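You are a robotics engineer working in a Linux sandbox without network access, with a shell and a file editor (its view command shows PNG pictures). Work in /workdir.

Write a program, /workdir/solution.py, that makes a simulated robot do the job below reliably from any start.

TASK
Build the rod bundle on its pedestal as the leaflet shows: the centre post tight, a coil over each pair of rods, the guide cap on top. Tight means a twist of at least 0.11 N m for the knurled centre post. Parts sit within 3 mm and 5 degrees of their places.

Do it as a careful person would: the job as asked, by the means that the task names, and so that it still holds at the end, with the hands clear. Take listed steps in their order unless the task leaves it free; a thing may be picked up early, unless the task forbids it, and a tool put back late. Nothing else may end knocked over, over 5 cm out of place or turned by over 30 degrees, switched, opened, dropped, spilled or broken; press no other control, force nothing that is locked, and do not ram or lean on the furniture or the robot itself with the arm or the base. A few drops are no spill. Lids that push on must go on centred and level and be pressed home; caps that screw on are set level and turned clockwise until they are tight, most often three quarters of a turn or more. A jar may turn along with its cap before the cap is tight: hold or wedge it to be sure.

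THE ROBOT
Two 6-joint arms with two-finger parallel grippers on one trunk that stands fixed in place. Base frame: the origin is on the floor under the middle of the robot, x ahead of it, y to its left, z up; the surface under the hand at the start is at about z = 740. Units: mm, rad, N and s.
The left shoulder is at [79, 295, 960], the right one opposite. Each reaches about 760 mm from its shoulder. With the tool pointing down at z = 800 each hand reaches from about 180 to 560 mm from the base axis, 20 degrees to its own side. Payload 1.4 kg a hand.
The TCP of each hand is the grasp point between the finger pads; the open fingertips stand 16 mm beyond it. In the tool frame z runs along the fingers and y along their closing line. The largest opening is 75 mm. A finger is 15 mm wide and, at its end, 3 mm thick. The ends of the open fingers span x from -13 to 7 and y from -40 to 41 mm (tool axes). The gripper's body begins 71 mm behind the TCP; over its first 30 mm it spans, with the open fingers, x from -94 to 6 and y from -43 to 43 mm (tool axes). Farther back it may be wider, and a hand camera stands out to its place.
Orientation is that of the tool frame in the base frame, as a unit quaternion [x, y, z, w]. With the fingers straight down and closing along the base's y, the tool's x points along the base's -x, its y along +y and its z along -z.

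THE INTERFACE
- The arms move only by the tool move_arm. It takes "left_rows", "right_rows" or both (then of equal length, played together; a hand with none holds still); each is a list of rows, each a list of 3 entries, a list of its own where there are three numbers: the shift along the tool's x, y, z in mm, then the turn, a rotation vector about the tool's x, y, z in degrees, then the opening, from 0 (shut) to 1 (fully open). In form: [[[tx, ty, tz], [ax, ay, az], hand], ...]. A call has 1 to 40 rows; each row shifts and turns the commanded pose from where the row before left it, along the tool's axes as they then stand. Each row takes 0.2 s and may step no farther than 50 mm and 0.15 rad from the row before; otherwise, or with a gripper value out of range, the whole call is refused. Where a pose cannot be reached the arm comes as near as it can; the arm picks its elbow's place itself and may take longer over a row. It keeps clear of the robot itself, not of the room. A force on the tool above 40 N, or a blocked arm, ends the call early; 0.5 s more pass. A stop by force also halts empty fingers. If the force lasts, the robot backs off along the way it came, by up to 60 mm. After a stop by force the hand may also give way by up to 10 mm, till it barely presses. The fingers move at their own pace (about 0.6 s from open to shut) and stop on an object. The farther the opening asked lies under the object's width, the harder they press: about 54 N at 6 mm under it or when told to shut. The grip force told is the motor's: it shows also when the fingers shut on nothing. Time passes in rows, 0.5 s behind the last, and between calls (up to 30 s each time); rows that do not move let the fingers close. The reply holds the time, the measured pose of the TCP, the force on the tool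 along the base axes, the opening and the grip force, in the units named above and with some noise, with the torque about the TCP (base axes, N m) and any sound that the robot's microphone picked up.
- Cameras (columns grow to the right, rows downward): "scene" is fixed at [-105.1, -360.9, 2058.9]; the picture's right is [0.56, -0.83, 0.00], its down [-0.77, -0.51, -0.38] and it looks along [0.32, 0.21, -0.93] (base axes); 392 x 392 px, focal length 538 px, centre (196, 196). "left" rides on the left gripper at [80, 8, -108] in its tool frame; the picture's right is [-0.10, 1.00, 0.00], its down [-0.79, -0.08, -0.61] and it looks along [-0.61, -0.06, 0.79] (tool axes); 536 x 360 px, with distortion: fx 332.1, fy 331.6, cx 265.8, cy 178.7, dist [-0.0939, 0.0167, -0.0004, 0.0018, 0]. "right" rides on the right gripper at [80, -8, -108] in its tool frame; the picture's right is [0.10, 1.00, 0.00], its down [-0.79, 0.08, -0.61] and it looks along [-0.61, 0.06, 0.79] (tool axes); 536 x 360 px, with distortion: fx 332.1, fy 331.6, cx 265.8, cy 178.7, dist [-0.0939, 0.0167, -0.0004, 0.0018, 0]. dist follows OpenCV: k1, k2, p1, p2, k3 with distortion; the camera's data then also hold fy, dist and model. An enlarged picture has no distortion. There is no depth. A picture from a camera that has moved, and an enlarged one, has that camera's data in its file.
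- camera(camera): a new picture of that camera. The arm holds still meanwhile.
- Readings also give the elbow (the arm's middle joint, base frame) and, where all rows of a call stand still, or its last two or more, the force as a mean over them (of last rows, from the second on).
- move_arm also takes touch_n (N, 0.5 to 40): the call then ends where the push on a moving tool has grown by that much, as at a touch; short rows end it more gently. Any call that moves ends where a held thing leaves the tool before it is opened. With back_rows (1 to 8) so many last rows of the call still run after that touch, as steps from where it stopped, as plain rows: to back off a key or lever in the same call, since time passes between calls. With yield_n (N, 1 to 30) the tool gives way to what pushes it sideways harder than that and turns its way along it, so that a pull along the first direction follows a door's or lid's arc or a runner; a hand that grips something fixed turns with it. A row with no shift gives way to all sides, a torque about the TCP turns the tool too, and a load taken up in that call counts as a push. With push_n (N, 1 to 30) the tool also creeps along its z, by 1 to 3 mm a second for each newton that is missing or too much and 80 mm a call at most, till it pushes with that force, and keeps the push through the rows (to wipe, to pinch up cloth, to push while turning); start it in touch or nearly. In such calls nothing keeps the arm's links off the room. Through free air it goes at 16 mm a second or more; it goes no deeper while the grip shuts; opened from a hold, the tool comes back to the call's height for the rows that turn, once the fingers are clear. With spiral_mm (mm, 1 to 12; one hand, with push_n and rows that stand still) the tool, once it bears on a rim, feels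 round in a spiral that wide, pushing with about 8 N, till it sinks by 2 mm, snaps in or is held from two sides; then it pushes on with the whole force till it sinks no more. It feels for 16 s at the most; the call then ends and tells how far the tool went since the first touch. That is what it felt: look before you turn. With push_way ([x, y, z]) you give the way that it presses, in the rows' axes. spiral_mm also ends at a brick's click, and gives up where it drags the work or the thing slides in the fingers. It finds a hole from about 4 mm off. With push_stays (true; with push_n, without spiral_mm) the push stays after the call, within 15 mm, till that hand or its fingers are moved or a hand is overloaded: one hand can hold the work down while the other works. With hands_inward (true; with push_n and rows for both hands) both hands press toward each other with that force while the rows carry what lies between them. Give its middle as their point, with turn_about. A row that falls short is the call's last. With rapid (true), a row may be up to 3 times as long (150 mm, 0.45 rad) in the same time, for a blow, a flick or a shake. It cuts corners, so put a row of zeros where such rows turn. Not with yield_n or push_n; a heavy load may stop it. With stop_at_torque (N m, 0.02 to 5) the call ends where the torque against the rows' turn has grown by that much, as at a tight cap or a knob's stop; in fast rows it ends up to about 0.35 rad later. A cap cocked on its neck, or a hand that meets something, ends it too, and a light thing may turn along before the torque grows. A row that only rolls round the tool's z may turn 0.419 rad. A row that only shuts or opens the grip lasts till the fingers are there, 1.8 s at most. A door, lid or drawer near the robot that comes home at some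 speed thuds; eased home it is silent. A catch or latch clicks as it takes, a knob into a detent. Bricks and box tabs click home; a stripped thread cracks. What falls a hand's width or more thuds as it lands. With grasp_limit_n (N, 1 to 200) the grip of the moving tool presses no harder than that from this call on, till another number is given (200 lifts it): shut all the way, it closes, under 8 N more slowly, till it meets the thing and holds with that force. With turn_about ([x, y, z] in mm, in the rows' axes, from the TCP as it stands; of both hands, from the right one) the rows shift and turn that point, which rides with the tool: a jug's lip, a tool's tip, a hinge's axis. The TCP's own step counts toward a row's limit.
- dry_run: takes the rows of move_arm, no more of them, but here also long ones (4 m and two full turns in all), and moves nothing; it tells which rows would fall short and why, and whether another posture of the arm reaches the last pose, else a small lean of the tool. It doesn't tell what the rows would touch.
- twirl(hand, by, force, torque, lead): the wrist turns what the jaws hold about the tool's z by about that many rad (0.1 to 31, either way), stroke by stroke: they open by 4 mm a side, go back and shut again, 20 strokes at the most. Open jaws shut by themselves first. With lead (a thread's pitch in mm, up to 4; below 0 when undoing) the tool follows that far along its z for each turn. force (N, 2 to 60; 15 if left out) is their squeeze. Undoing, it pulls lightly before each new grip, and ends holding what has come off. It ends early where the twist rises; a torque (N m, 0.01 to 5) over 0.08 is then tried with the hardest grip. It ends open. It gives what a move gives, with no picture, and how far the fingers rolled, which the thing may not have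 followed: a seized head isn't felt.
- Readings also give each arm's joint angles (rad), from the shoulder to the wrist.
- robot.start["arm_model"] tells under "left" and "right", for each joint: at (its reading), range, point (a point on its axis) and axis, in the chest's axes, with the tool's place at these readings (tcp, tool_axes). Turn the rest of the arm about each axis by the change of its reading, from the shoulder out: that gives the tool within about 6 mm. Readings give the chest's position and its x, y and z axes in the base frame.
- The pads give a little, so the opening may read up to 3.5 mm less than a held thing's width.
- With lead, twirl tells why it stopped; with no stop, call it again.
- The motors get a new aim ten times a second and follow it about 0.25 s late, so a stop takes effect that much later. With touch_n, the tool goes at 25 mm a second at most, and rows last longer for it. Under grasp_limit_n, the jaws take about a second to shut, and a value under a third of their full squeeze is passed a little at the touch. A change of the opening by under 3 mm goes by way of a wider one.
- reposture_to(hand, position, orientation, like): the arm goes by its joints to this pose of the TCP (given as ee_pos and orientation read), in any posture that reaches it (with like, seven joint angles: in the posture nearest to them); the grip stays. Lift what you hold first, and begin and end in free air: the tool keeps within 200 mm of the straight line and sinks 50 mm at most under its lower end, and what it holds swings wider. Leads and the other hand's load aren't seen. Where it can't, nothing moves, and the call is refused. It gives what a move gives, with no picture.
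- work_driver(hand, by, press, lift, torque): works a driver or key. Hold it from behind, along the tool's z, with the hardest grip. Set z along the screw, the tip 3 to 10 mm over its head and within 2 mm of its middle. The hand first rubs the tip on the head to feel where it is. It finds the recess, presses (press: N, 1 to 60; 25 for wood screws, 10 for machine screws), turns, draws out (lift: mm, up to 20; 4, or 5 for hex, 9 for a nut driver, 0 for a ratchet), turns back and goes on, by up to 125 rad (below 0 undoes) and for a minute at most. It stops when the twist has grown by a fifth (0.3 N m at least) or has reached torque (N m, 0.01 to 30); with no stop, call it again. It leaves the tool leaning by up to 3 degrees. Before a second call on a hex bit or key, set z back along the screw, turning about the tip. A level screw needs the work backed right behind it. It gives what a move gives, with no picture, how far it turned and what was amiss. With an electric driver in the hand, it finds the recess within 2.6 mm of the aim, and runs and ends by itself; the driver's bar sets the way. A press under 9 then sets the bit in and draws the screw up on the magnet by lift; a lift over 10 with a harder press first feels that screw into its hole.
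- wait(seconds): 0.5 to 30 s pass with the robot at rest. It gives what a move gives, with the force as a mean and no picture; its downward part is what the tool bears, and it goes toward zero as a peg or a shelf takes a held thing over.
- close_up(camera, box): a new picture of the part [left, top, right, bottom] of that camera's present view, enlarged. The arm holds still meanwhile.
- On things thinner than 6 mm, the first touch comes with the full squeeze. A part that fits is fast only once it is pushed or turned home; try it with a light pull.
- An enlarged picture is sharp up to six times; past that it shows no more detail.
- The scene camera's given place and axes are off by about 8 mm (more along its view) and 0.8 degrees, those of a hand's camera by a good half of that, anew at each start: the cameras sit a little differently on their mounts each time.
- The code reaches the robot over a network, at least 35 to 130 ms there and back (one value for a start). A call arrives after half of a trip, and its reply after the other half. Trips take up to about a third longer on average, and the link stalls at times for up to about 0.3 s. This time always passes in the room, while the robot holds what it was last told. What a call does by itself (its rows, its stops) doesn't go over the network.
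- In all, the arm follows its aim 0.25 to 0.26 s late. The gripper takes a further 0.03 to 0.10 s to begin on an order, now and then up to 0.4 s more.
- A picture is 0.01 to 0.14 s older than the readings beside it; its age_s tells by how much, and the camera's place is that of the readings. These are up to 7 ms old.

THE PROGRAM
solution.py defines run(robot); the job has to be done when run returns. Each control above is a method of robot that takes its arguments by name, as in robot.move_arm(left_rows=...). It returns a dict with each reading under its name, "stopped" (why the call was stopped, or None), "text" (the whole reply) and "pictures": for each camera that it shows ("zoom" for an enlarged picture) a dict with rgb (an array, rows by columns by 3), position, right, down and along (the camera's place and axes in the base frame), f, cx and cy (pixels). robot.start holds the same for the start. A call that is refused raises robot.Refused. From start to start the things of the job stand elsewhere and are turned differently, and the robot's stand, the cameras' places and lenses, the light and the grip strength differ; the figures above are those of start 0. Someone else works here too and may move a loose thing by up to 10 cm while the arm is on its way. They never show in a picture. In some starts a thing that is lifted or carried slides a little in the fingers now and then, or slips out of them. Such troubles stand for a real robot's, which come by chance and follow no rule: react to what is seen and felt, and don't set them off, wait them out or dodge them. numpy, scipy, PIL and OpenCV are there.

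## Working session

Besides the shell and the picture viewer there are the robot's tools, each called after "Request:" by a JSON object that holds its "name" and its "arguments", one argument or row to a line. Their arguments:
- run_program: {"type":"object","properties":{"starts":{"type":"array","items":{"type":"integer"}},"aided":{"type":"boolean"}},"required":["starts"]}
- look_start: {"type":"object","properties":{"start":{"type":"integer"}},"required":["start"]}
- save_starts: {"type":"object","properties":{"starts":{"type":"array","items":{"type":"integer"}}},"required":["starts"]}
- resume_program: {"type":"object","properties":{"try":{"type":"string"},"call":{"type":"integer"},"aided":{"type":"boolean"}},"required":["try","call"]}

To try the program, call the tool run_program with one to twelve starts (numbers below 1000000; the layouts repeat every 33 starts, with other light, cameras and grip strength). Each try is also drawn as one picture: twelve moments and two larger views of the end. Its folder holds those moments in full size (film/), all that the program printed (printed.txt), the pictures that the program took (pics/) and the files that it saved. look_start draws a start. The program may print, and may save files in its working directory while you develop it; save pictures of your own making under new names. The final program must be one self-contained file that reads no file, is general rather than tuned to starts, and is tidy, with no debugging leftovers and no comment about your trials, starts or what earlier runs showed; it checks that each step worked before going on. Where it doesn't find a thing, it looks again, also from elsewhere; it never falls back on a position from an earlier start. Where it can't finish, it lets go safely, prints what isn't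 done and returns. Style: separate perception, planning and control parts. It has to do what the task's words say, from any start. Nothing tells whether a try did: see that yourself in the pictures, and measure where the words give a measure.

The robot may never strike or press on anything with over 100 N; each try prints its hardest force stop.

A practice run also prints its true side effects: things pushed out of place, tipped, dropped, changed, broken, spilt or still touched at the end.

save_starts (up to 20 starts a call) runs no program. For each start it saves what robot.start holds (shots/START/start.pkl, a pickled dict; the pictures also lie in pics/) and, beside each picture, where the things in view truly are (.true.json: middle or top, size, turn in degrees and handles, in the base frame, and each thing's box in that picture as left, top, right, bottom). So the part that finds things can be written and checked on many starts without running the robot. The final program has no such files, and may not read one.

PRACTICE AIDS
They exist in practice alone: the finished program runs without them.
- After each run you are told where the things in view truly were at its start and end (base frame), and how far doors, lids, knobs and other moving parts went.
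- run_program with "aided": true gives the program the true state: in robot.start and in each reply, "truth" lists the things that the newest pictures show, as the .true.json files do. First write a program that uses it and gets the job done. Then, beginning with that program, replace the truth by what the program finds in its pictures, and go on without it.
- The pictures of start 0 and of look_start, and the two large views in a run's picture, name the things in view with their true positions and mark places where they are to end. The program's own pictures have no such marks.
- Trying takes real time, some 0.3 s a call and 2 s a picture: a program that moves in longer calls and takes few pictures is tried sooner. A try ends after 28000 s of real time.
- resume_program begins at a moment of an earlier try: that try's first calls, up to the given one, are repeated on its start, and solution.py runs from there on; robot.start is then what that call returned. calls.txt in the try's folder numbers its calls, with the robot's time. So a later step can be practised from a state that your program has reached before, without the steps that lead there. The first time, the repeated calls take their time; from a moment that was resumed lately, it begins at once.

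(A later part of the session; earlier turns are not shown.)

```bash
cd /workdir && cat src/h_job.py
```

```text
# =====================================================================================
# The job
# =====================================================================================
class Unfinished(Exception):
    """A step failed for good."""


class Job:
    TIGHT = 0.25  # N m; well over the twist asked, as the reading includes the wrist's friction
    PECKS = 9
    INSIDE = 5.0  # a part that has gone so deep has found its seat
    PARK = {"left": -0.25, "right": -0.5}  # swing of each arm at rest
    TRIES = 7
    # Swing, yaw and pitch in degrees, radius and height of the poses from which a hand surveys its side.
    SURVEY = ((0, 50, 10, 300, 290), (30, 25, 20, 340, 260), (30, -75, 10, 260, 260), (0, -100, 0, 340, 260),
              (0, -50, 10, 260, 260))

    def __init__(self, robot):
        self.arms = [Arm(robot, "left"), Arm(robot, "right")]
        self.scene = Scene()
        self.pedestal = None
        self.seats = {}  # the seats of each kind of part
        self.ways = []  # the ways of looking that were tried for the present step
        self.sweeps = {arm: 0 for arm in self.arms}

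    def park(self, arm):
        goal = arm.raised(self.PARK[arm.side])
        if abs(arm.joints - goal).max() > 0.1:
            arm.travel(self.scene, goal)

    def nearest(self, point):
        """The arms, the nearest to a point first."""
        return sorted(self.arms, key=lambda arm: distance(arm.kinematics.base, point))

    def take_over(self, arm):
        """Clears the way for one arm."""
        for other in self.arms:
            if other is not arm:
                self.park(other)

    # ---- getting to know the table
    def survey_poses(self, arm):
        """Joint angles high over one side of the table, a little different each time."""
        aside = (0, 14, -14, 28)[self.sweeps[arm] % 4]
        self.sweeps[arm] += 1
        q = np.array([arm.raised((swing + aside) * DEG, yaw * DEG, pitch * DEG, radius, height)
                      for swing, yaw, pitch, radius, height in self.SURVEY])
        return q[hand_clearance(self.scene, arm, q, Gripper.FULL) > 15]

    def sweep(self, arm):
        """Wide pictures from high up, each with its joint angles."""
        self.take_over(arm)
        shots = []
        for joints in self.survey_poses(arm):
            arm.travel(self.scene, joints, Gripper.FULL)
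            shots.append((arm.look(), arm.joints))
        return shots

    def find_fingers(self, arm, shots):
        """Corrects the place of the camera on the hand by where it sees the fingers."""
        steady = copy(shots[0][0])
        steady.image = np.mean([view.image for view, _ in shots], axis=0)
        steady.camera, steady.hidden = arm.mount, 0 * steady.hidden
        fingers = find_fingertips(steady, arm.width)
        note("fingers", fingers.score, fingers.pose[:3, 3])
        if fingers.score < 0.5:
            raise Setback(f"the {arm.side} camera doesn't show its fingers")
        arm.mount = inverse(fingers.pose) @ arm.mount

    def sight_pedestal(self, arm, view, joints, place, floors):
        seen = recognise(view, arm.palette.masks(view)["cream"], PEDESTAL, place, PEDESTAL.postures, floors, 2)
        if seen is None or seen.score < 0.7 or len(visible_edges(view, PEDESTAL, seen.pose)) < 110:
            return []
        return [Sighting(arm.kinematics, joints, replace(seen, pose=arm.mount @ inverse(view.camera) @ seen.pose))]

    def wide_views(self, shots):
        views = [(arm, arm.reseat(view, joints)) for arm in shots for view, joints in shots[arm]]
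        return [(view, arm.palette.masks(view)) for arm, view in views]

    def take_stock(self, shots):
        """Lists the things that the wide pictures of both arms show."""
        views = self.wide_views(shots)
        self.scene.bounds, self.scene.spots = table_bounds(views), bare_spots(views)
        self.scene.things = [self.pedestal, find_leaflet(views)]
        for shape in (COLLAR, POST, CAP, COIL):
            update_stock(self.scene, views, shape)
        rack = spot_rack(self.scene, views)
        if merit(rack) < 15:
            raise Setback("the rack isn't seen")
        self.scene.things += [rack, *racked_rods(rack)]

    def prepare(self):
        shots, sightings = {}, []
        for arm in self.arms:
            arm.set_opening(Gripper.FULL)
            shots[arm] = self.sweep(arm)
            arm.palette = Palette([view for view, _ in shots[arm]])
            self.find_fingers(arm, shots[arm])
            for view, joints in shots[arm]:
                view = arm.reseat(view, joints)
                for place in blob_places(view, arm.palette.masks(view)["cream"], PEDESTAL):
                    sightings += self.sight_pedestal(arm, view, joints, place, TABLE_Z + np.arange(-45, 46, 15))
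        if not sightings:
            raise Setback("the pedestal isn't seen")
        self.pedestal = calibrate(sightings)
        self.take_stock(shots)
        for arm in self.arms[::-1]:
            self.take_over(arm)
            centre = self.pedestal.pose[:3, 3]
            options, _ = viewpoints(self.scene, arm, centre, (230, 280, 330), gap=38)
            for q in spread_out(options, 7):
                arm.travel(self.scene, q)
                view = arm.look(centre, 230)
                sightings += self.sight_pedestal(arm, view, arm.joints, centre, TABLE_Z + np.arange(-15, 16, 15))
            self.pedestal = calibrate(sightings)
            note("calibrated", arm.side, len(sightings), self.pedestal)
            if sum(sighting.kinematics is arm.kinematics for sighting in sightings) < 4 or self.pedestal.score < 0.4:
                raise Setback(f"the {arm.side} camera's views of the pedestal don't agree")
        self.take_stock(shots)

    def search(self, shape):
        """Looks over the table, the likeliest places first, until all parts of a kind are known."""
        for _ in range(3 if self.scene.loose(shape) else 9):
            arm, joints, clear = plan_search(self.scene, self.arms)
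            self.take_over(arm)
            arm.travel(self.scene, joints, Gripper.FULL)
            view = arm.look()
            note("search", view)
            self.scene.chances *= 1 - 0.7 * clear
            if shape is ROD:
                update_rods(self.scene, view, arm.palette.masks(view))
            else:
                update_stock(self.scene, [(view, arm.palette.masks(view))], shape, upset=True)
            if self.scene.missing(shape) <= 0:
                return

    # ---- close looks
    def among(self, view, target=None):
        """A view with all that may hide a thing in it."""
        loads = [arm.load for arm in self.arms if arm.held is not None and arm.held is not target]
        return view.among([thing for thing in self.scene.things + loads if thing is not target])

    def see(self, view, thing, mm=1.5, degrees=1.0):
        """A known thing as a view shows it."""
        seen = refit(self.among(view, thing), thing, mm, degrees)
        note("see", self.among(view, thing), seen, (replace(thing),), untwist(inverse(thing.pose) @ seen.pose))
        return seen

    def aligned(self, view, *others):
        """A view with its camera put right by the pedestal, the collar and others, as far as it shows them."""
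        view = copy(view)
        for base in [*self.scene.bases, *others]:
            seen = self.see(view, base, 1.5, 0.4)
            if seen.score > 0.6 and seen.found > 35:
                view.camera, view.exact = base.pose @ inverse(seen.pose) @ view.camera, True
        return view

    def look_aside(self, arm, thing, point, unlike, mm, *view_options):
        """A picture of a point of a thing, from a side that is new for this step."""
        self.take_over(arm)
        joints = side_view(self.scene, arm, thing, point, [*unlike, *self.ways], *view_options)
        arm.travel(self.scene, joints, Gripper.FULL)
        view = arm.look(point, mm)
        self.ways.append(point - view.eye)
        return view

    def close_look(self, arm, part, unlike=()):
        """A view of a part, with what stands in front of it hidden, and its masks."""
        view = self.scene.unhidden(self.look_aside(arm, part, part.middle, unlike, 60 + 1.3 * part.shape.size), part)
        return view, arm.palette.masks(view)

    def inspect_rack(self, arm, rack, unlike):
        view = self.look_aside(arm, rack, rack.middle + 45 * UP, unlike, 350, 0.5, (230, 280))
        masks = arm.palette.masks(view)
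        seen = find_rack(self.scene, view, masks, rack.middle, self.scene.places_taken(rack))
        note("rack", view, seen, (replace(rack),))
        if seen.score < 0.72 or seen.found < 40:
            raise Setback("the rack isn't seen clearly")
        self.scene.move_rack(rack, seen)
        for rod in self.scene.rods_in(rack):
            if nose_absent(view, masks, rod):
                self.scene.forget(rod)

    def inspect_stray(self, arm, rod, unlike):
        """How a rod lies that isn't in the rack, from two sides."""
        views = [self.close_look(arm, rod, unlike) for _ in range(2)]
        known = [other for other in self.scene.things if other.shape is ROD and other is not rod]
        fits = [trace_rod(self.scene, pair, pixel) for pair in (views, views[::-1])
                for pixel in stray_noses(self.scene, *pair[0], known)[:2]]
        seen = max(fits or [Thing(ROD, rod.pose)], key=lambda fit: merit(fit) - distance(fit.middle, rod.middle) / 5)
        note("stray1", views[0][0], seen, (views, replace(rod)))
        note("stray2", views[1][0], seen)
        return seen

    def inspect_part(self, arm, part, unlike):
        """How a part lies; if one look leaves that open, from two sides."""
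        shape = part.shape
        view, masks = first = self.close_look(arm, part, unlike)
        seen = refit_nearby(view, part, 1.5, 1.5)
        note("inspect", view, seen, (replace(part),))
        for postures in (shape.postures, shape.upsets):
            if seen.score < 0.88 and len(postures):
                floors = self.scene.floors(shape, part.middle)
                other = recognise(view, masks[shape.colour], shape, part.middle, postures, floors)
                seen = max(seen, other or seen, key=merit)
                note("inspect", view, seen)
        if seen.score < 0.85 and masks[shape.colour].any():
            part.pose = seen.pose if seen.score > 0.5 else part.pose
            views = [first, self.close_look(arm, part)]
            fits = [fit_in_all([view for view, _ in views], seen)]
            if fits[0].score < 0.85:
                fits.append(recognise_anyhow(views, shape, seen.middle) or fits[0])
            seen = max(fits, key=merit)
            note("inspect1", views[0][0], seen)
            note("inspect2", views[1][0], seen)
        return seen

    def inspect(self, arm, part, unlike):
        """Finds out from close by how a part lies.  For a rod in the rack, the rack tells that."""
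        holder = self.scene.holder(part)
        if holder is not part:
            return self.inspect_rack(arm, holder, unlike)
        seen = (self.inspect_stray if part.shape is ROD else self.inspect_part)(arm, part, unlike)
        if seen.score < 0.5:
            self.scene.forget(part)
            raise Setback(f"the {part.shape.name} isn't where it was")
        part.pose, part.cov, part.score, part.inspected = seen.pose, seen.cov, seen.score, True

    def check_hold(self, arm, view):
        """Measures how the part sits in the hand."""
        if not arm.holds:
            raise Setback(f"the {arm.held.shape.name} slipped out of the fingers")
        note("before", remember(arm.held))
        arm.held = fit_held(self.among(view, arm.held), arm.palette.masks(view), arm.tool, arm.held)
        note("held", self.among(view, arm.held), arm.load, (arm.tool, remember()), untwist(shift(-PAD) @ arm.held.pose @ inverse(remember().pose) @ shift(PAD)))

    def confirm(self, arm, view, seat):
        """Brings the pose of a part up to date, if a hand's view shows it in its seat."""
        part, view = seat.part, self.among(view, seat.part)
        seen = refit(view, part, 0.2, 0.2)
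        note("confirm", view, seen, untwist(inverse(seat.pose) @ seen.pose), float(np.sqrt(seen.cov[5, 5]) / DEG), view.exact, float(colour_share(view, arm.palette.masks(view), seen)))
        in_place = (seen.tilt < 4 * DEG and abs(seat.height(seen)) < 2.5
                    and distance(seen.pose[:3, 3], seat.pose[:3, 3]) < 5)
        plain = seen.score > 0.6 and seen.found > 20 and colour_share(view, arm.palette.masks(view), seen) > 0.22
        if in_place and plain and (view.exact or not part.shape.limits):
            part.pose, part.cov, part.score = seen.pose, seen.cov, seen.score

    def review(self, seats, arm=None):
        """Looks from several sides until it is known how each part sits; gives the seats where none is seen."""
        ways = []
        while len(ways) < 4 + len(seats) and not all(seat.measured for seat in seats):
            parts = [seat.part for seat in seats if not seat.measured]
            point = (np.mean([part.middle for part in parts], axis=0) + seats[0].base.middle) / 2
            arms = sorted(self.nearest(point), key=lambda other: other is not arm)
            arm, joints = plan_look(self.scene, arms, parts, point, ways)
            self.take_over(arm)
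            arm.travel(self.scene, joints)
            view = self.aligned(arm.look(point, 190))
            ways.append(point - view.eye)
            for seat in seats:
                self.confirm(arm, view, seat)
        return [seat for seat in seats if not seat.part.score]

    # ---- taking a part
    def choose(self, seat):
        """The loose part that is best taken for a seat, seen from close by, and the way to take it."""
        shape, scene = seat.shape, self.scene
        if scene.missing(shape) > 0:
            self.search(shape)
        while True:
            if not scene.loose(shape):
                raise Setback(f"no {shape.name} is to be seen")
            parts = sorted(scene.loose(shape), key=lambda part: scene.holder(part) is not part)
            grasp, part = plan_fetch(scene, self.arms, parts, seat)
            if part.inspected:
                break
            eyes = [(rise(LIFT) @ part.pose @ grasp.frame @ grasp.arm.mount)[:3, 3]] if grasp.arm else []
            self.inspect(grasp.arm or self.nearest(part.middle)[0], part, [part.middle - eye for eye in eyes])
        if grasp.arm is None and scene.holder(part) is part:
            self.push(plan_freeing(scene, self.arms, part), part)
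            scene.lose(part)
        if grasp.arm is None:
            raise Setback(f"the {shape.name} can't be taken as it lies")
        return grasp, part

    def push(self, push, part):
        """Pushes or pulls a part, aiming by a look from just above."""
        arm = push.arm
        if arm is None:
            raise Setback(f"the {part.shape.name} is out of the fingers' reach")
< truncated lines 293-353 >
...     view = arm.look((points.min(0) + points.max(0)) / 2, 0.75 * distance(points.min(0), points.max(0)))
        self.check_hold(arm, view)
        base = seat.base and self.see(view, seat.base, 1.5, 0.5)
        seen = replace(seat, base=base) if base and base.score > 0.5 and base.found > 25 else seat
        leans = []
        for rod in seat.rods:
            upright = seen.pose @ inverse(seat.pose) @ shift(rod.pose[:3, 3])
            fit = fit_edges(self.among(view, rod), Thing(ROD, upright, spread(upright, 0.7, (1.5, 1.5, 0.1))))
            note("tip", self.among(view, rod), fit, fit.top - apply(upright, UP * ROD.LENGTH))
            if fit.score > 0.5 and fit.found > 12:
                leans.append(fit.top - apply(upright, UP * ROD.LENGTH))
        return view, seen, np.mean(leans or [np.zeros(3)], axis=0) * (1, 1, 0)

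    def rod_foot(self, arm, view, mouth):
        """Where a rod that was pressed down stands, and whether that is plainly beside the hole."""
        foot, end = arm.load.pose[:3, 3], foot_on(view, arm.load.pose, mouth[2])
        note("foot", None if end is None else end - mouth, foot - mouth)
        if end is None:
            return None, False
        beside = distance(end, mouth) > (4.5 if foot[2] < mouth[2] - 7 else 2.3)
        if beside and 10 < distance(end, foot) < 30:
            swung = apply(inverse(arm.tool), end + 4 * unit(foot - end))
            arm.held = replace(arm.held, pose=with_foot_at(arm.held.pose, swung))
            note("grounded", view, arm.load, end - foot)
        away = unit((mouth - view.eye) * (1, 1, 0))
        if distance(end, mouth) < 4.5 and -2.3 < (end - mouth) @ away < 0.5:
            # A rod just beyond the hole can't be told from the hole, and seems to end at its near rim.
            end = end + (3 - (end - mouth) @ away) * away
        return end, beside

    def enter(self, arm, seat):
        """Pecks with the held part until it sinks into its seat; a look at each miss corrects the aim.

        Gives the seat as it was last seen and the pose of the tool for it, or nothing."""
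        before, is_rod = arm.load, seat.shape is ROD
        view, seen, aside = self.line_up(arm, seat)
        aim = shift(aside) @ rise(seat.entry) @ seen.pose @ inverse(arm.held.pose)
        lowest = aim[2, 3] - 10
        arm.anchor()
        for peck in range(self.PECKS):
            swung = angle_between(arm.load.pose[:3, 2], before.pose[:3, 2])
            if distance(arm.load.middle, before.middle) > 5 or swung > 4 * DEG:
                break
            arm.peck(aim)
            note("peck", arm.load.pose[:3, 3] - (rise(seat.entry) @ seen.pose)[:3, 3], arm.force)
            before = arm.load
            if is_rod or seen.depth(arm.load) < 2.5:
                view, seen, aside = self.line_up(arm, seat)
            in_air = seen.depth(arm.load) < -2.5 and arm.tool[2, 3] < aim[2, 3] - 3
            end, beside = self.rod_foot(arm, view, seen.mouth) if is_rod and not in_air else (None, False)
            if not beside and (-2 if is_rod else 2.5) < seen.depth(arm.load) < self.INSIDE:
                arm.straight(rise(-10.0) @ aim)
                note("more", arm.load.pose[:3, 3] - (rise(seat.entry) @ seen.pose)[:3, 3], arm.force)
                before = arm.load
                if is_rod or seen.depth(arm.load) < self.INSIDE:
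                    view, seen, aside = self.line_up(arm, seat)
            foot = apply(arm.load.pose, seat.shape.foot)
            miss = ((foot if end is None else end) - seen.mouth - aside) * (1, 1, 0)
            centred = seat.shape is POST and np.linalg.norm(miss) < 1.3
            if not beside and seen.depth(arm.load) > self.INSIDE - 1.5 * centred:
                return seen, shift(-aside / 2) @ rise(-seat.entry) @ aim
            if in_air:
                aim = rise(max(-4.0, lowest - aim[2, 3])) @ aim
            stray = 0.7 * np.sqrt(max(peck - 1, 0)) * turn("z", 2.4 * peck)[:3, 0]
            yaw = untwist(inverse(arm.load.pose) @ seen.pose)[5]
            note("miss", miss, yaw / DEG, beside, in_air)
            aim = shift(stray - miss) @ turned_about(aim, turn("z", yaw), foot)
        return None, None

    def sink(self, arm, seat, goal, drop):
        """Lowers a part that has entered its seat, down to where it is let go; tells whether it got there."""
        arm.bearing = seat.shape.weight if drop else arm.bearing
        start = max(seat.entry - 8, drop)
        for level in np.linspace(start, drop, int(np.ceil((start - drop) / 35)) + 1)[1:]:
            arm.straight(rise(level) @ goal, 7.0)
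            note("sink", arm.load.pose[:3, 3] - seat.pose[:3, 3], level, arm.force)
            if seat.height(arm.load) > level + min(0.4 * (seat.entry - level), 9):
                return False
        if seat.shape is CAP:
            arm.bearing = CAP.weight
            arm.settle(rise(2.0) @ goal, 0.9, PAD, 3)
            arm.straight(rise(-2.5) @ arm.kinematics.tool(arm.wanted))
            note("centred", arm.load.pose[:3, 3] - seat.pose[:3, 3], arm.force)
        return True

    def place(self, arm, seat):
        """Puts the held part into a seat and lets it go."""
        for _ in range(3):
            held, drop, cost = plan_seating(self.scene, arm, seat)
            if not np.isfinite(cost):
                raise Setback(f"the {seat.shape.name} can't be fitted as it is held")
            arm.held = held
            note("place", seat.shape.name, seat.pose[:3, 3], drop, cost)
            arm.travel(self.scene, arm.kinematics.joints(rise(seat.entry + HOVER) @ seat.pose @ inverse(held.pose)))
            seen, goal = self.enter(arm, seat)
            if seen and self.sink(arm, seen, goal, drop):
                break
            arm.bearing = seat.shape.weight
            arm.straight(rise(max(seat.entry + HOVER - seat.height(arm.load), 0.0)) @ arm.kinematics.tool(arm.wanted))
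        else:
            raise Setback(f"the {seat.shape.name} doesn't go in")
        arm.relax()
        arm.held = None
        arm.set_opening(arm.width + 1 + RELEASE)
        arm.anchor()
        self.presume(seat)
        arm.straight(rise(seat.clear_height(drop) - drop) @ arm.tool)

    def presume(self, seat):
        """Counts a part as being in a seat."""
        seat.part = Thing(seat.shape, seat.pose, spread(seat.pose, 1.0, 1.0), inspected=True,
                          fitted=seat in self.seats[seat.shape])
        self.scene.things.append(seat.part)

    def lay_down(self, arm, onward=()):
        """Puts the held part on the table in whatever way it sits in the fingers."""
        goal = plan_laying_down(self.scene, arm, onward)
        arm.travel(self.scene, arm.kinematics.joints(rise(LIFT) @ goal))
        arm.anchor()
        arm.straight(goal, 6.0)
        self.scene.things.append(Thing(arm.held.shape, arm.load.pose, spread(arm.load.pose, 3, 3)))
        arm.held, arm.bearing = None, 0.0
        arm.set_opening(arm.width + 1 + RELEASE)
        arm.straight(rise(LIFT) @ goal)

    def deliver(self, seat):
        """Brings a part to a seat, if need be by way of a resting place; gives the arm that put it there."""
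        for _ in range(4):
            if not any(arm.held for arm in self.arms):
                self.take(*self.choose(seat))
            arm = next(arm for arm in self.arms if arm.held)
            hold = [Grasp(0.0, arm, inverse(arm.held.pose), arm.width, arm.width)]
            onward = that_seat(self.scene, all_grasps(self.arms, seat.shape), seat)
            way, goal = plan_delivery(self.scene, hold, onward, seat)
            if way.arm is None:
                self.lay_down(arm, onward)
                continue
            self.place(arm, goal)
            if goal is seat:
                return arm
        raise Setback(f"the {seat.shape.name} can't be brought to its place")

    def verify(self, seat, arm=None):
        """Makes sure that a part sits in its seat, first from where the arm that has worked on it stands."""
        seat.doubt()
        if arm and not seat.shape.limits:
            self.confirm(arm, self.aligned(arm.look(seat.part.middle, 190)), seat)
        if self.review([seat], arm):
            self.scene.lose(seat.part)
            seat.part = None
            raise Setback(f"the {seat.shape.name} isn't in its place")

    def correct(self, seat):
        """Pushes a part that has come to rest askew or off the middle, until it sits well."""
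        extra = 0.0
        for _ in range(4 if seat.shape.limits else 0):
            push, before = plan_correction(self.scene, self.arms, seat, extra), seat.part.pieces()[0]
            if push is None or push.arm is None:
                return
            self.push(push, seat.part)
            self.verify(seat, push.arm)
            extra = extra + 1.2 if distance(seat.part.pieces()[0], before).max() < 1 else 0.0

    def fit(self, seat):
        self.verify(seat, None if seat.part else self.deliver(seat))
        self.correct(seat)

    # ---- tightening the post
    def tighten(self, arm, post):
        """Turns the post by small steps with the hardest grip; tells whether the twist rose to TIGHT."""
        arm.set_opening(0, grasp_limit_n=200)
        arm.relax()
        twists = [0.0]
        while len(twists) < 14 and np.mean(twists[-2:]) < self.TIGHT:
            turned = turned_about(arm.kinematics.tool(arm.wanted), turn("z", -3 * DEG), post.middle)
            arm.follow([arm.kinematics.joints(turned)], rest=2, may_stop=True)
            twists.append(arm.moment[2])
        note("tighten", np.array(twists) * 100)
        arm.relax()
        arm.set_opening(POST.LOOSE)
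        return np.mean(twists[-2:]) >= self.TIGHT

    def screw_down(self, seat):
        """Turns the post, stroke by stroke, until it is tight; gives the arm that did it."""
        post = seat.part
        arm, tools = plan_stroke(self.scene, self.arms, post)
        note("stroke", arm.side, len(tools))
        self.take_over(arm)
        arm.travel(self.scene, arm.kinematics.joints(rise(LIFT) @ tools[0]), POST.LOOSE)
        arm.anchor()
        arm.straight(tools[0])
        start, turns, tight, stroke = seat.place[2, 3], 0.0, False, tools
        while turns < 7 and not tight:
            arm.settle(stroke[0], 2.0, PAD, 2)
            arm.set_opening(0, grasp_limit_n=20)
            if abs(arm.width + 1 - POST.grips[0].width) > 3:
                arm.set_opening(POST.LOOSE)
                raise Setback("the fingers missed the post")
            reply = arm.follow(arm.kinematics.joints(rise(-3.0) @ stroke[2::2]), rest=2, rapid=True,
                               stop_at_torque=0.08, may_stop=True)
            reached = int(np.argmin(angle_between(tools[:, :3, 1], arm.tool[:3, 1])))
            turns += max(reached, 10) * STROKE_STEP / 360
            note("turn", turns, reply["stopped"] is not None, arm.width, arm.moment * 100)
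            seat.place = rise(max(start - turns * POST.LEAD, COLLAR.HUB))
            post.pose, stroke = seat.pose, rise(seat.place[2, 3] - start) @ tools
            arm.relax()
            arm.set_opening(POST.LOOSE)
            arm.anchor()
            arm.follow(arm.kinematics.joints(stroke[:reached + 1:2][::-1]), rapid=True)
            if reply["stopped"] or start - turns * POST.LEAD < COLLAR.HUB - 0.4:
                arm.settle(stroke[0], 1.5, PAD, 2)
                tight = self.tighten(arm, post)
        arm.anchor()
        arm.straight(rise(LIFT) @ arm.tool)
        if not tight:
            raise Setback("the post doesn't get tight")
        seat.place = rise(COLLAR.HUB)
        post.pose = seat.pose
        return arm

    def screw_on(self, seat):
        if seat.part is None:
            seat.place = rise(COLLAR.HUB + POST.THREAD)
        self.fit(seat)
        arm = self.screw_down(seat)
        self.verify(seat, arm)
        self.seats[COLLAR][0].doubt()
        self.review(self.seats[COLLAR], arm)

    # ---- setbacks
    def recover(self, seat):
        """Finds out whether the hands still hold what they took.  What slipped over its seat may be in it."""
        for arm in self.arms:
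            arm.anchor()
            if arm.held is not None:
                arm.follow([], rest=2)
                if not arm.holds:
                    self.scene.lose(arm.load)
                    if seat and distance(arm.load.middle[:2], seat.pose[:2, 3]) < 20:
                        self.presume(seat)
                    arm.held, arm.bearing = None, 0.0

    def persist(self, step, *seats):
        """Does a step, for a seat if one is given, and tries it anew after a setback."""
        self.ways, reason = [], None
        for arm in self.arms:
            arm.shunned = []
        for _ in range(self.TRIES):
            try:
                if reason:
                    self.recover(*seats or [None])
                return step(*seats)
            except (Setback, np.linalg.LinAlgError) as setback:
                reason = str(setback)
                print(f"Setback: {reason}")
                for arm in self.arms:
                    arm.shunned.append(arm.goal)
        raise Unfinished(reason)

    def leave(self):
        """Sets down what a hand still holds, and takes both hands away."""
        for arm in self.arms:
            if arm.holds:
                self.lay_down(arm)
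        for arm in sorted(self.arms, key=lambda arm: abs(arm.tool[1, 3])):
            self.park(arm)

    # ---- the leaflet's steps
    def mount(self, shape):
        self.seats[shape] = plan_seats(self.scene, self.arms, shape)
        for seat in self.seats[shape]:
            self.persist(self.screw_on if shape is POST else self.fit, seat)

    def look_over(self):
        """Checks that the parts with a loose fit still sit well, now that all are on."""
        seats = self.seats[COIL] + self.seats[CAP]
        for seat in seats:
            seat.doubt()
        if self.review(seats):
            raise Unfinished("a part isn't seen in its place")
        for seat in seats:
            self.correct(seat)
            note("final", seat.shape.name, seat.offset, seat.skew / DEG)
        if any(np.linalg.norm(seat.offset) > 3 or abs(seat.skew) > 5 * DEG for seat in seats):
            raise Unfinished("a part doesn't sit well")


def run(robot):
    job = Job(robot)
    steps = [("finding the parts", job.persist, job.prepare)]
    steps += [(f"fitting the {shape.name}" + "s" * (shape.count > 1), job.mount, shape)
              for shape in (COLLAR, POST, ROD, COIL, CAP)]
    steps += [("the last check", job.persist, job.look_over)]
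    try:
        while steps:
            _, step, argument = steps[0]
            step(argument)
            steps.pop(0)
        print("The rod bundle is built.")
    except Exception as failure:
        print(f"Stopped: {failure}.  Not done: {', '.join(name for name, *_ in steps)}.")
    try:
        job.persist(job.leave)
    except Unfinished as failure:
        print(f"The hands could not be taken away: {failure}.")
```

```bash
cd /workdir && sed -n 288,356p src/h_job.py
```

```text
    def push(self, push, part):
        """Pushes or pulls a part, aiming by a look from just above."""
        arm = push.arm
        if arm is None:
            raise Setback(f"the {part.shape.name} is out of the fingers' reach")
        self.take_over(arm)
        note("push", arm.side, push.cost, push.way, push.length, push.touch[:3, 2], push.touch[:3, 0])
        arm.travel(self.scene, arm.kinematics.joints(rise(LIFT) @ push.pose(-RUN_UP)), push.opening)
        arm.anchor()
        arm.straight(rise(20.0) @ push.pose(-RUN_UP), rest=2)
        view = arm.look(part.middle, 150)
        drift = view.camera @ inverse(self.aligned(view, part).camera)
        push = replace(push, touch=shift(apply(drift, part.middle) - part.middle) @ push.touch)
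        arm.straight(push.pose(-RUN_UP), 6.0)
        arm.settle(push.pose(-RUN_UP), 1.0, TIP, 2)
        arm.straight(push.pose(push.length), max(2.0, push.length / 8))
        arm.settle(push.pose(push.length), 1.2, TIP, 1)
        note("pushed", apply(arm.tool, TIP) - apply(push.pose(push.length), TIP), arm.force)
        if push.opening:
            arm.straight(rise(-4.0) @ arm.kinematics.tool(arm.wanted))
            arm.set_opening(0, grasp_limit_n=200)
            note("pull", arm.width)
            arm.relax()
            arm.straight(rise(1.5) @ push.pose(push.length - DRAW), 6.0)
            arm.set_opening(push.opening)
        else:
            arm.anchor()
            arm.straight(push.pose(push.length - RUN_UP - 2), 4.0)
        arm.straight(rise(LIFT) @ arm.tool)

    def take(self, grasp, part):
        arm, shape = grasp.arm, part.shape
        self.take_over(arm)
        note("grasp", grasp, part)
        arm.travel(self.scene, plan_hover(grasp, part), grasp.opening)
        view = self.among(arm.look(part.middle, 30 + shape.size), part)
        seen = refit_nearby(view, part, 1.5, 1.0)
        note("above", view, seen, (replace(part),), untwist(inverse(part.pose) @ seen.pose))
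        if seen.score < (0.5 if self.scene.letdowns(part) else 0.72):
            self.scene.distrust(part)
            raise Setback(f"the {shape.name} isn't seen where it was")
        part.pose, part.cov, part.inspected = seen.pose, seen.cov, False
        goal = part.pose @ grasp.frame
        arm.anchor()
        arm.straight(rise(arm.tool[2, 3] - goal[2, 3] - 5) @ goal)
        arm.straight(rise(20.0) @ goal)
        arm.straight(goal, 6.0)
        arm.settle(goal, 2.0, PAD, 2)
        if shape is ROD and part.tilt > 80 * DEG:
            arm.straight(rise(-5.0) @ arm.kinematics.tool(arm.wanted))
        arm.set_opening(0, grasp_limit_n=200)
        note("closed", arm.width, untwist(inverse(goal) @ arm.tool))
        if abs(arm.width + 1 - grasp.width) > 3:
            arm.set_opening(grasp.opening)
            raise Setback(f"the fingers missed the {shape.name}")
        self.scene.things.remove(part)
        arm.held, arm.gripped = pinched(shape, inverse(arm.tool) @ part.pose, grasp.frame), arm.width
        arm.relax()
        arm.bearing = shape.weight
        arm.straight(rise(LIFT) @ arm.tool)

    # ---- fitting a part
    def line_up(self, arm, seat):
        """Looks at the held part and its seat.  Gives the view, the seat as seen, and how far its mouth lies aside."""
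        points = np.vstack([*arm.load.pieces(), circle(40, seat.mouth, 12), circle(40, seat.mouth - 30 * UP, 12)])
        view = arm.look((points.min(0) + points.max(0)) / 2, 0.75 * distance(points.min(0), points.max(0)))
        self.check_hold(arm, view)
        base = seat.base and self.see(view, seat.base, 1.5, 0.5)
        seen = replace(seat, base=base) if base and base.score > 0.5 and base.found > 25 else seat
```

```bash
cd /workdir && grep -v " see: \| tip: \| held: \|confirm\|arrived\|peck\|foot:\|more:\|miss:" runs/033_start63/printed.txt | cut -c1-170 | sed -n 75,200p; ls runs/033_start63 | head -50
```

```text
[280 446s] grasp: right cost 8.8 w 7/31 pitch 40 h 64 rod [538.3  51.2 810.3] tilt 0.0 sc 0.00/0
[282 453s] above: rod [538.6  50.8 811. ] tilt 0.4 sc 0.88/52 [ 0.7 -0.4  0.8  0.  -0.4  0. ]
[288 461s] closed: 6.50 [-0.7  1.6 -0.4 -0.2  0.3  0.3]
[290 463s] place: rod [ 498.2 -121.2  786.2] 8 5.53
[295 474s] sink: [ 0.7 -0.7  9.9] 8.00 [1.2 0.6 0.2]
checkpoint 299
[301 483s] grasp: left cost 12.2 w 7/31 pitch 50 h 64 rod [536.1 127.2 810.4] tilt 0.0 sc 0.00/0
[303 488s] above: rod [533.4 126.1 808.5] tilt 0.4 sc 0.79/52 [-2.6 -1.5 -1.9 -0.4 -0.2  0. ]
[309 494s] closed: 6.10 [-0.5 -0.9  0.8  0.2 -0.  -0.3]
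[311 497s] place: rod [ 460.2 -140.   785.9] 8 9.47
[316 507s] sink: [-0.1  0.2  9.5] 8.00 [-2.1  1.6  1.5]
checkpoint 320
[322 518s] grasp: right cost 14.4 w 7/31 pitch 40 h 100 rod [537.2  89.2 810.3] tilt 0.0 sc 0.00/0
[324 522s] above: rod [534.7  84.6 809.7] tilt 1.7 sc 0.90/54 [-0.9 -3.8 -0.6  0.8 -1.5  0. ]
[330 529s] closed: 6.70 [ 5.  -1.1  1.5 -0.3  1.   0.3]
[332 531s] place: rod [ 478.7 -121.3  786.1] 8 11.83
[371 571s] place: rod [ 478.7 -121.3  786.1] 0 14.29
[410 606s] place: rod [ 478.7 -121.3  786.1] 0 14.01
Setback: the rod doesn't go in
[450 640s] place: rod [ 478.7 -121.3  786.1] 0 15.19
[463 653s] sink: [-0.3  0.6 -1.4] 0.00 [1.6 0.4 4.1]
checkpoint 467
[470 665s] inspect: coil [423.2 214.9 758.7] tilt 5.7 sc 0.93/56
[470 665s] grasp: left cost 12.8 w 39/63 pitch 10 h 7 coil [423.2 214.9 758.7] tilt 5.7 sc 0.93/60
[472 670s] above: coil [424.6 216.2 756.1] tilt 0.1 sc 0.93/71 [ 0.2 -1.6 -2.7  5.5 -1.1  1.4]
[476 675s] closed: 38.40 [ 0.2 -0.6 -0.6  0.2  0.3  0.1]
[478 677s] place: coil [290.  40. 757.] 0 0.58
[500 709s] place: coil [290.  40. 757.] 0 0.60
[521 736s] place: coil [290.  40. 757.] 0 0.60
Setback: the coil doesn't go in
[543 763s] place: coil [290.  40. 757.] 0 1.35
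[565 799s] place: coil [290.  40. 757.] 0 1.39
[586 825s] place: coil [290.  40. 757.] 0 1.38
Setback: the coil doesn't go in
[608 853s] place: coil [290.  40. 757.] 0 1.17
[630 888s] place: coil [290.  40. 757.] 0 1.23
[651 915s] place: coil [290.  40. 757.] 0 1.23
Setback: the coil doesn't go in
[673 943s] place: coil [ 310. -130.  757.] 0 0.78
[694 974s] place: coil [ 310. -130.  757.] 0 0.73
[715 1000s] place: coil [ 310. -130.  757.] 0 0.74
Setback: the coil doesn't go in
[737 1027s] place: coil [290.  40. 757.] 0 1.29
[758 1058s] place: coil [290.  40. 757.] 0 1.34
[779 1084s] place: coil [290.  40. 757.] 0 1.33
Setback: the coil doesn't go in
[801 1112s] place: coil [ 310. -130.  757.] 0 1.46
[822 1143s] place: coil [ 310. -130.  757.] 0 1.36
[843 1169s] place: coil [ 310. -130.  757.] 0 1.33
Setback: the coil doesn't go in
[865 1197s] place: coil [360.  50. 757.] 0 0.62
[887 1232s] place: coil [360.  50. 757.] 0 0.67
[908 1259s] place: coil [360.  50. 757.] 0 0.67
Setback: the coil doesn't go in
Traceback (most recent call last):
  File "solution.py", line 2920, in run
    rest(job)
    ~~~~^^^^^
  File "solution.py", line 2895, in rest
    job.persist(job.screw_on if shape is POST else job.fit,seat); checkpoint(job)
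    ~~~~~~~~~~~^^^^^^^^^^^^^^^^^^^^^^^^^^^^^^^^^^^^^^^^^^^^^^^^^
  File "solution.py", line 2768, in persist
    raise Unfinished(reason)
<run_path>.Unfinished: the coil doesn't go in
real 2129 sim 1285.0 calls 929 {'move_arm': 1677, 'close_up': 356}
calls.txt
film
film.png
job_150.pkl
job_176.pkl
job_199.pkl
job_219.pkl
job_239.pkl
job_280.pkl
job_299.pkl
job_320.pkl
job_467.pkl
job_53.pkl
job_77.pkl
log.pkl
notes.pkl
pics
printed.txt
solution.py
```

```bash
cd /workdir && sed -n '/^\[249 /,/^checkpoint 280/p' runs/033_start63/printed.txt | cut -c1-190; cat dev/tr.py; cat dev/q8.py; cat dev/show.py
```

```text
[249 408s] closed: 5.50 [-5.6 -0.7 -4.2 -0.  -0.9  0.4]
[251 411s] place: rod [ 460.3 -159.5  785.7] 8 7.07
[252 416s] arrived: 17 17 [-5.3 -2.4 -4.5]
[253 416s] held: rod [ 454.4 -163.8  882. ] tilt 2.1 sc 0.89/65 [ 2.4  0.1  2.5  0.3  1.2 -1.5]
[253 416s] see: collar [ 489.5 -150.6  805.8] tilt 0.7 sc 0.23/28 [ 0.9 -0.7  0.4  0.   0.  -0. ]
[254 418s] peck: [ 1.1  1.3 -4. ] [2.6 1.1 3.9]
[255 418s] held: rod [ 460.3 -159.6  862.1] tilt 1.3 sc 0.91/61 [ 0.5  0.  -0.6 -0.  -0.5  0.2]
[255 418s] see: collar [ 488.1 -149.9  804.1] tilt 0.2 sc 0.88/120 [-0.5 -0.1 -1.2 -0.8 -0.1  0.8]
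[255 418s] foot: None [ 0.7  2.1 -2.5]
[256 419s] more: [ 3.3  2.9 -2.8] [2.8 0.2 8.3]
[257 419s] held: rod [ 461.4 -159.1  862.1] tilt 2.2 sc 0.92/60 [ 0.5  0.  -0.6 -0.1 -0.5  0.5]
[257 419s] see: collar [ 487.9 -149.9  804. ] tilt 0.2 sc 0.86/114 [-0.8 -0.1 -1.3 -0.8  0.   0.7]
[257 419s] miss: [ 2.8  3.2 -0. ] 1.29 False False
[258 421s] peck: [-1.4 -1.4 -2.8] [-0.1  0.8  4.3]
[259 421s] held: rod [ 457.  -163.7  862.3] tilt 2.2 sc 0.89/59 [ 0.3  0.  -0.6 -0.  -0.5  0.1]
[259 421s] see: collar [ 488.  -149.6  804. ] tilt 0.2 sc 0.86/126 [-0.6  0.2 -1.3 -0.7 -0.1  0.8]
[259 421s] foot: None [-2.  -1.6 -2.1]
[260 422s] more: [ 1.1 -0.7 -2.3] [0.9 1.1 6.8]
[261 422s] held: rod [ 458.6 -163.   862.6] tilt 3.2 sc 0.88/59 [ 0.3  0.  -0.5 -0.1 -0.5  0.6]
[261 422s] see: collar [ 487.9 -149.6  804. ] tilt 0.2 sc 0.87/130 [-0.7  0.2 -1.4 -0.7 -0.   0.8]
[261 422s] miss: [ 0.7 -0.1 -0. ] 0.54 False False
[262 425s] peck: [-2.  -0.1 -1.8] [3.5 0.1 5.4]
[263 425s] held: rod [ 455.8 -163.   863.1] tilt 3.5 sc 0.90/61 [ 0.3 -0.  -0.5 -0.  -0.6  0.2]
[263 425s] see: collar [ 488.  -148.9  804.4] tilt 0.4 sc 0.90/130 [-0.6  0.9 -0.9 -0.7 -0.3  0.7]
[263 425s] foot: None [-2.4 -0.5 -1.6]
[264 426s] more: [ 1.7  0.  -2. ] [-1.2  0.1  6.6]
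[265 426s] held: rod [ 458.5 -162.7  862.8] tilt 4.3 sc 0.90/60 [ 0.3  0.  -0.3 -0.1 -0.1  0.8]
[265 426s] see: collar [ 488.  -149.8  803.9] tilt 0.1 sc 0.88/119 [-0.7 -0.  -1.4 -0.7 -0.   0.8]
[265 426s] miss: [ 0.8  1.5 -0. ] 0.78 False False
[266 429s] peck: [-13.   -3.6 -11.1] [-4.9 -2.  -0.4]
[267 429s] held: rod [ 445.9 -168.6  853.1] tilt 3.0 sc 0.91/70 [ 0.7 -0.1 -0.6 -0.1  0.3  0. ]
[267 429s] see: collar [ 488.  -149.4  803.5] tilt 0.3 sc 0.92/151 [-0.6  0.4 -1.8 -0.8 -0.1  0.8]
[267 429s] foot: None [-14.8  -5.9 -10.8]
[268 430s] sink: [-3.4 -1.9 11.8] 8.00 [1.4 1.4 1.3]
[272 433s] see: pedestal [ 488.3 -150.1  755.4] tilt 0.1 sc 1.00/23 [-0.4 -0.3 -0.6 -0.   0.  -0. ]
[272 433s] see: collar [ 488.4 -149.6  804.8] tilt 0.2 sc 0.86/56 [-0.2  0.3 -0.5 -0.5 -0.   0.2]
[272 433s] confirm: rod [ 460.4 -160.3  845.7] tilt 0.6 sc 0.29/20 [ 0.1 -0.1 -0.  -0.   0.1 -0. ] 0.22 True 0.00
[273 437s] arrived: 9 10 [2.4 1.9 2.3]
[274 437s] see: pedestal [ 488.4 -150.8  754.6] tilt 0.3 sc 0.97/88 [-0.3 -1.  -1.4 -0.3  0.2 -0. ]
[274 437s] see: collar [ 488.5 -149.5  805.5] tilt 0.6 sc 0.90/170 [-0.1  0.3  0.2 -0.3 -0.4  0.7]
[274 437s] confirm: rod [ 459.8 -160.7  845.5] tilt 1.1 sc 0.37/32 [ 0.  -0.1 -0.2  0.4 -0.4 -0. ] 0.22 True 0.00
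[275 440s] arrived: 4 4 [-0.9  0.  -3. ]
[276 440s] see: pedestal [ 489.1 -151.3  756. ] tilt 0.4 sc 0.97/75 [ 0.5 -1.5 -0.  -0.3  0.3 -0.1]
[276 440s] see: collar [ 488.6 -149.6  805.2] tilt 0.5 sc 0.88/171 [-0.   0.3 -0.2 -0.4 -0.4  0.6]
[276 440s] confirm: rod [ 461.5 -160.1  845.8] tilt 1.2 sc 0.50/41 [ 0.1  0.   0.1 -0.1  1.1  0. ] 0.22 True 0.00
[277 443s] arrived: 5 5 [ 1.9 -0.2  3.3]
[278 443s] see: pedestal [ 489.  -150.4  755.9] tilt 0.2 sc 0.99/103 [ 0.3 -0.6 -0.1 -0.1  0.2 -0.1]
[278 443s] see: collar [ 488.7 -149.6  805.3] tilt 0.4 sc 0.88/186 [ 0.1  0.2 -0.1 -0.8 -0.3  0.5]
[278 443s] confirm: rod [ 460.4 -160.3  845.8] tilt 0.8 sc 0.42/38 [ 0.   0.1  0.1  0.2  0.1 -0. ] 0.22 True 0.31
[279 446s] arrived: 5 5 [-0.6 -1.5 -1.1]
[280 446s] see: pedestal [ 488.9 -149.8  755.8] tilt 0.3 sc 0.98/90 [ 0.3 -0.1 -0.2  0.2  0.3 -0. ]
[280 446s] see: collar [ 488.5 -149.7  805.4] tilt 0.4 sc 0.87/181 [-0.1  0.1  0.1 -0.9 -0.2  0.4]
[280 446s] confirm: rod [ 461.2 -159.5  845.7] tilt 0.5 sc 0.62/53 [ 0.5  0.5  0.  -0.2  0.4  0. ] 0.22 True 0.75
checkpoint 280
import pickle,sys,numpy as np
start,log=pickle.load(open(sys.argv[1]+'/log.pkl','rb')); name=sys.argv[2]; off=int(sys.argv[3]) if len(sys.argv)>3 else 0
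for i,(n,k,r) in enumerate(log):
    if 'truth' in r:
        T=r['truth']
        if isinstance(T,dict): T=[t for v in T.values() for t in (v['things'] if isinstance(v,dict) else v)]
        out=[f"{np.round(t['centre'],1)} y{t['yaw']} t{t.get('tilt')}" for t in T if name in t['name']]
        if out: print(off+i+1,round(r.get('t',0)),' | '.join(out))
import pickle,sys,numpy as np
np.set_printoptions(precision=2,suppress=True,linewidth=220)
start,log=pickle.load(open(sys.argv[1]+'/log.pkl','rb')); off=int(sys.argv[2]); lo,hi=map(int,sys.argv[3].split('-')); side=sys.argv[4]
for i,(n,k,r) in enumerate(log):
    c=off+i+1
    if lo<=c<=hi:
        rows={a:len(b) for a,b in k.items() if 'rows' in a}
        print(c,n,rows,round(r.get('t',0),1),np.array(r.get(side+'_ee_pos',[])),np.array(r.get(side+'_wrist_force',[])),np.array(r.get(side+'_joint angles',[])),r.get(side+'_grip_width'),r.get('stopped'))
        T=r.get('truth',[])
        if len(sys.argv)>5:
            print('      ',' | '.join(f"{t['name']} {np.round(t['centre'],1)} y{t['yaw']} t{t.get('tilt')}" for t in T if any(s in t['name'] for s in sys.argv[5].split(','))))
exec(open('/workdir/dev/lib.py').read())
N=loads(open(sys.argv[1]+'/notes.pkl','rb').read())
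if len(sys.argv)>2:
    lo,hi=map(int,sys.argv[2].split('-')); N=[n for n in N if lo<=n[1]<=hi]
if len(sys.argv)>3: N=[n for n in N if n[0] in sys.argv[3].split(',')]
sheet([label(draw(v,th,1.),f'{n} {tag} {th.score if th else 0:.2f}') for tag,n,v,th,*_ in N[:12]],3)
```

View /workdir/runs/033_start63/film.png

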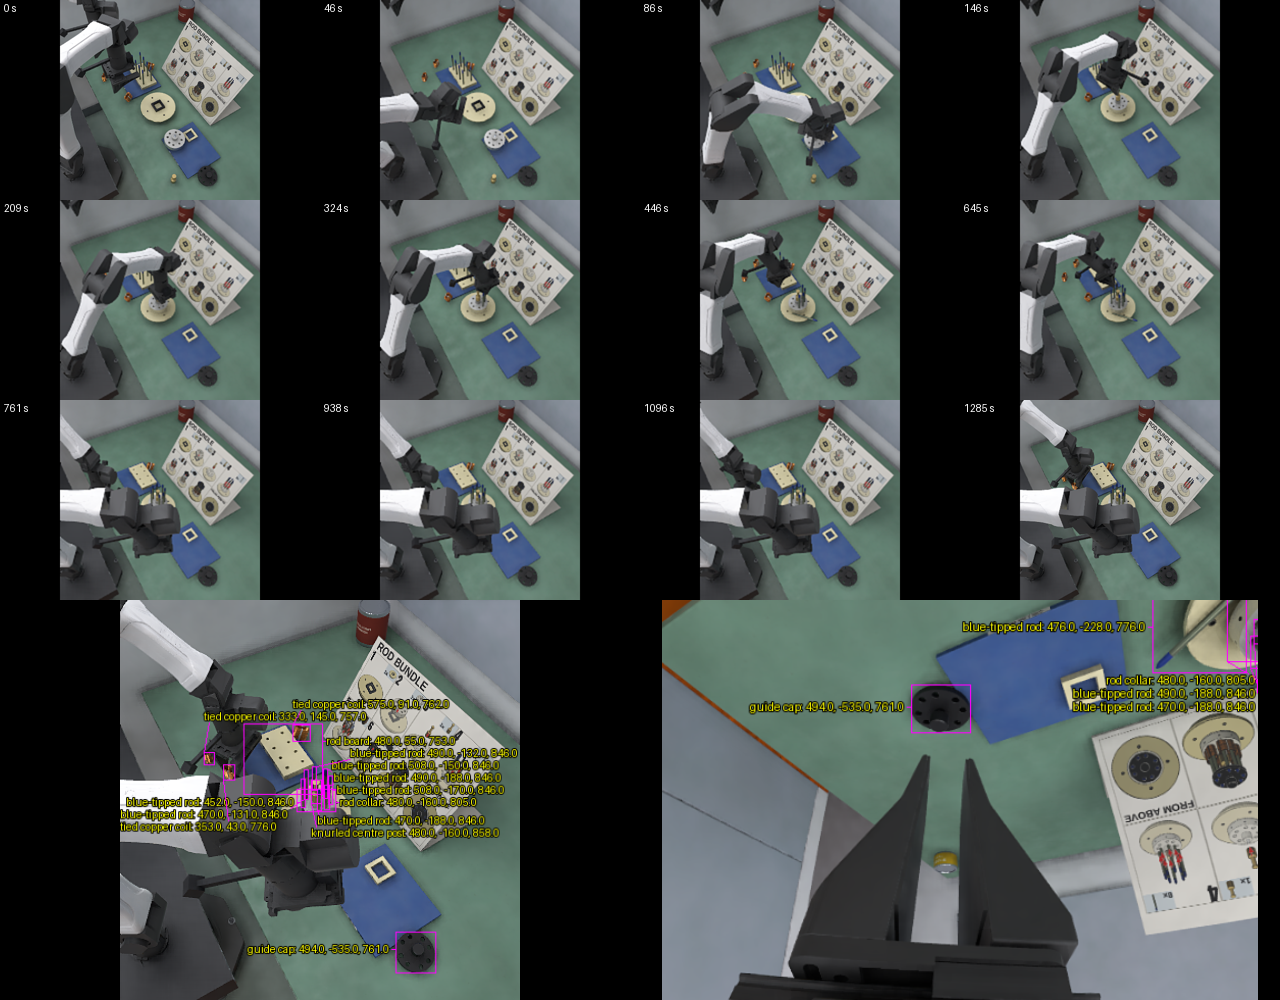

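```bash
cd /workdir && python dev/show.py runs/033_start63 249-268 held,above,grounded && cp v/a.png v/b.png && python dev/show.py runs/033_start63 270-280 confirm
```

```text
(no output)
```

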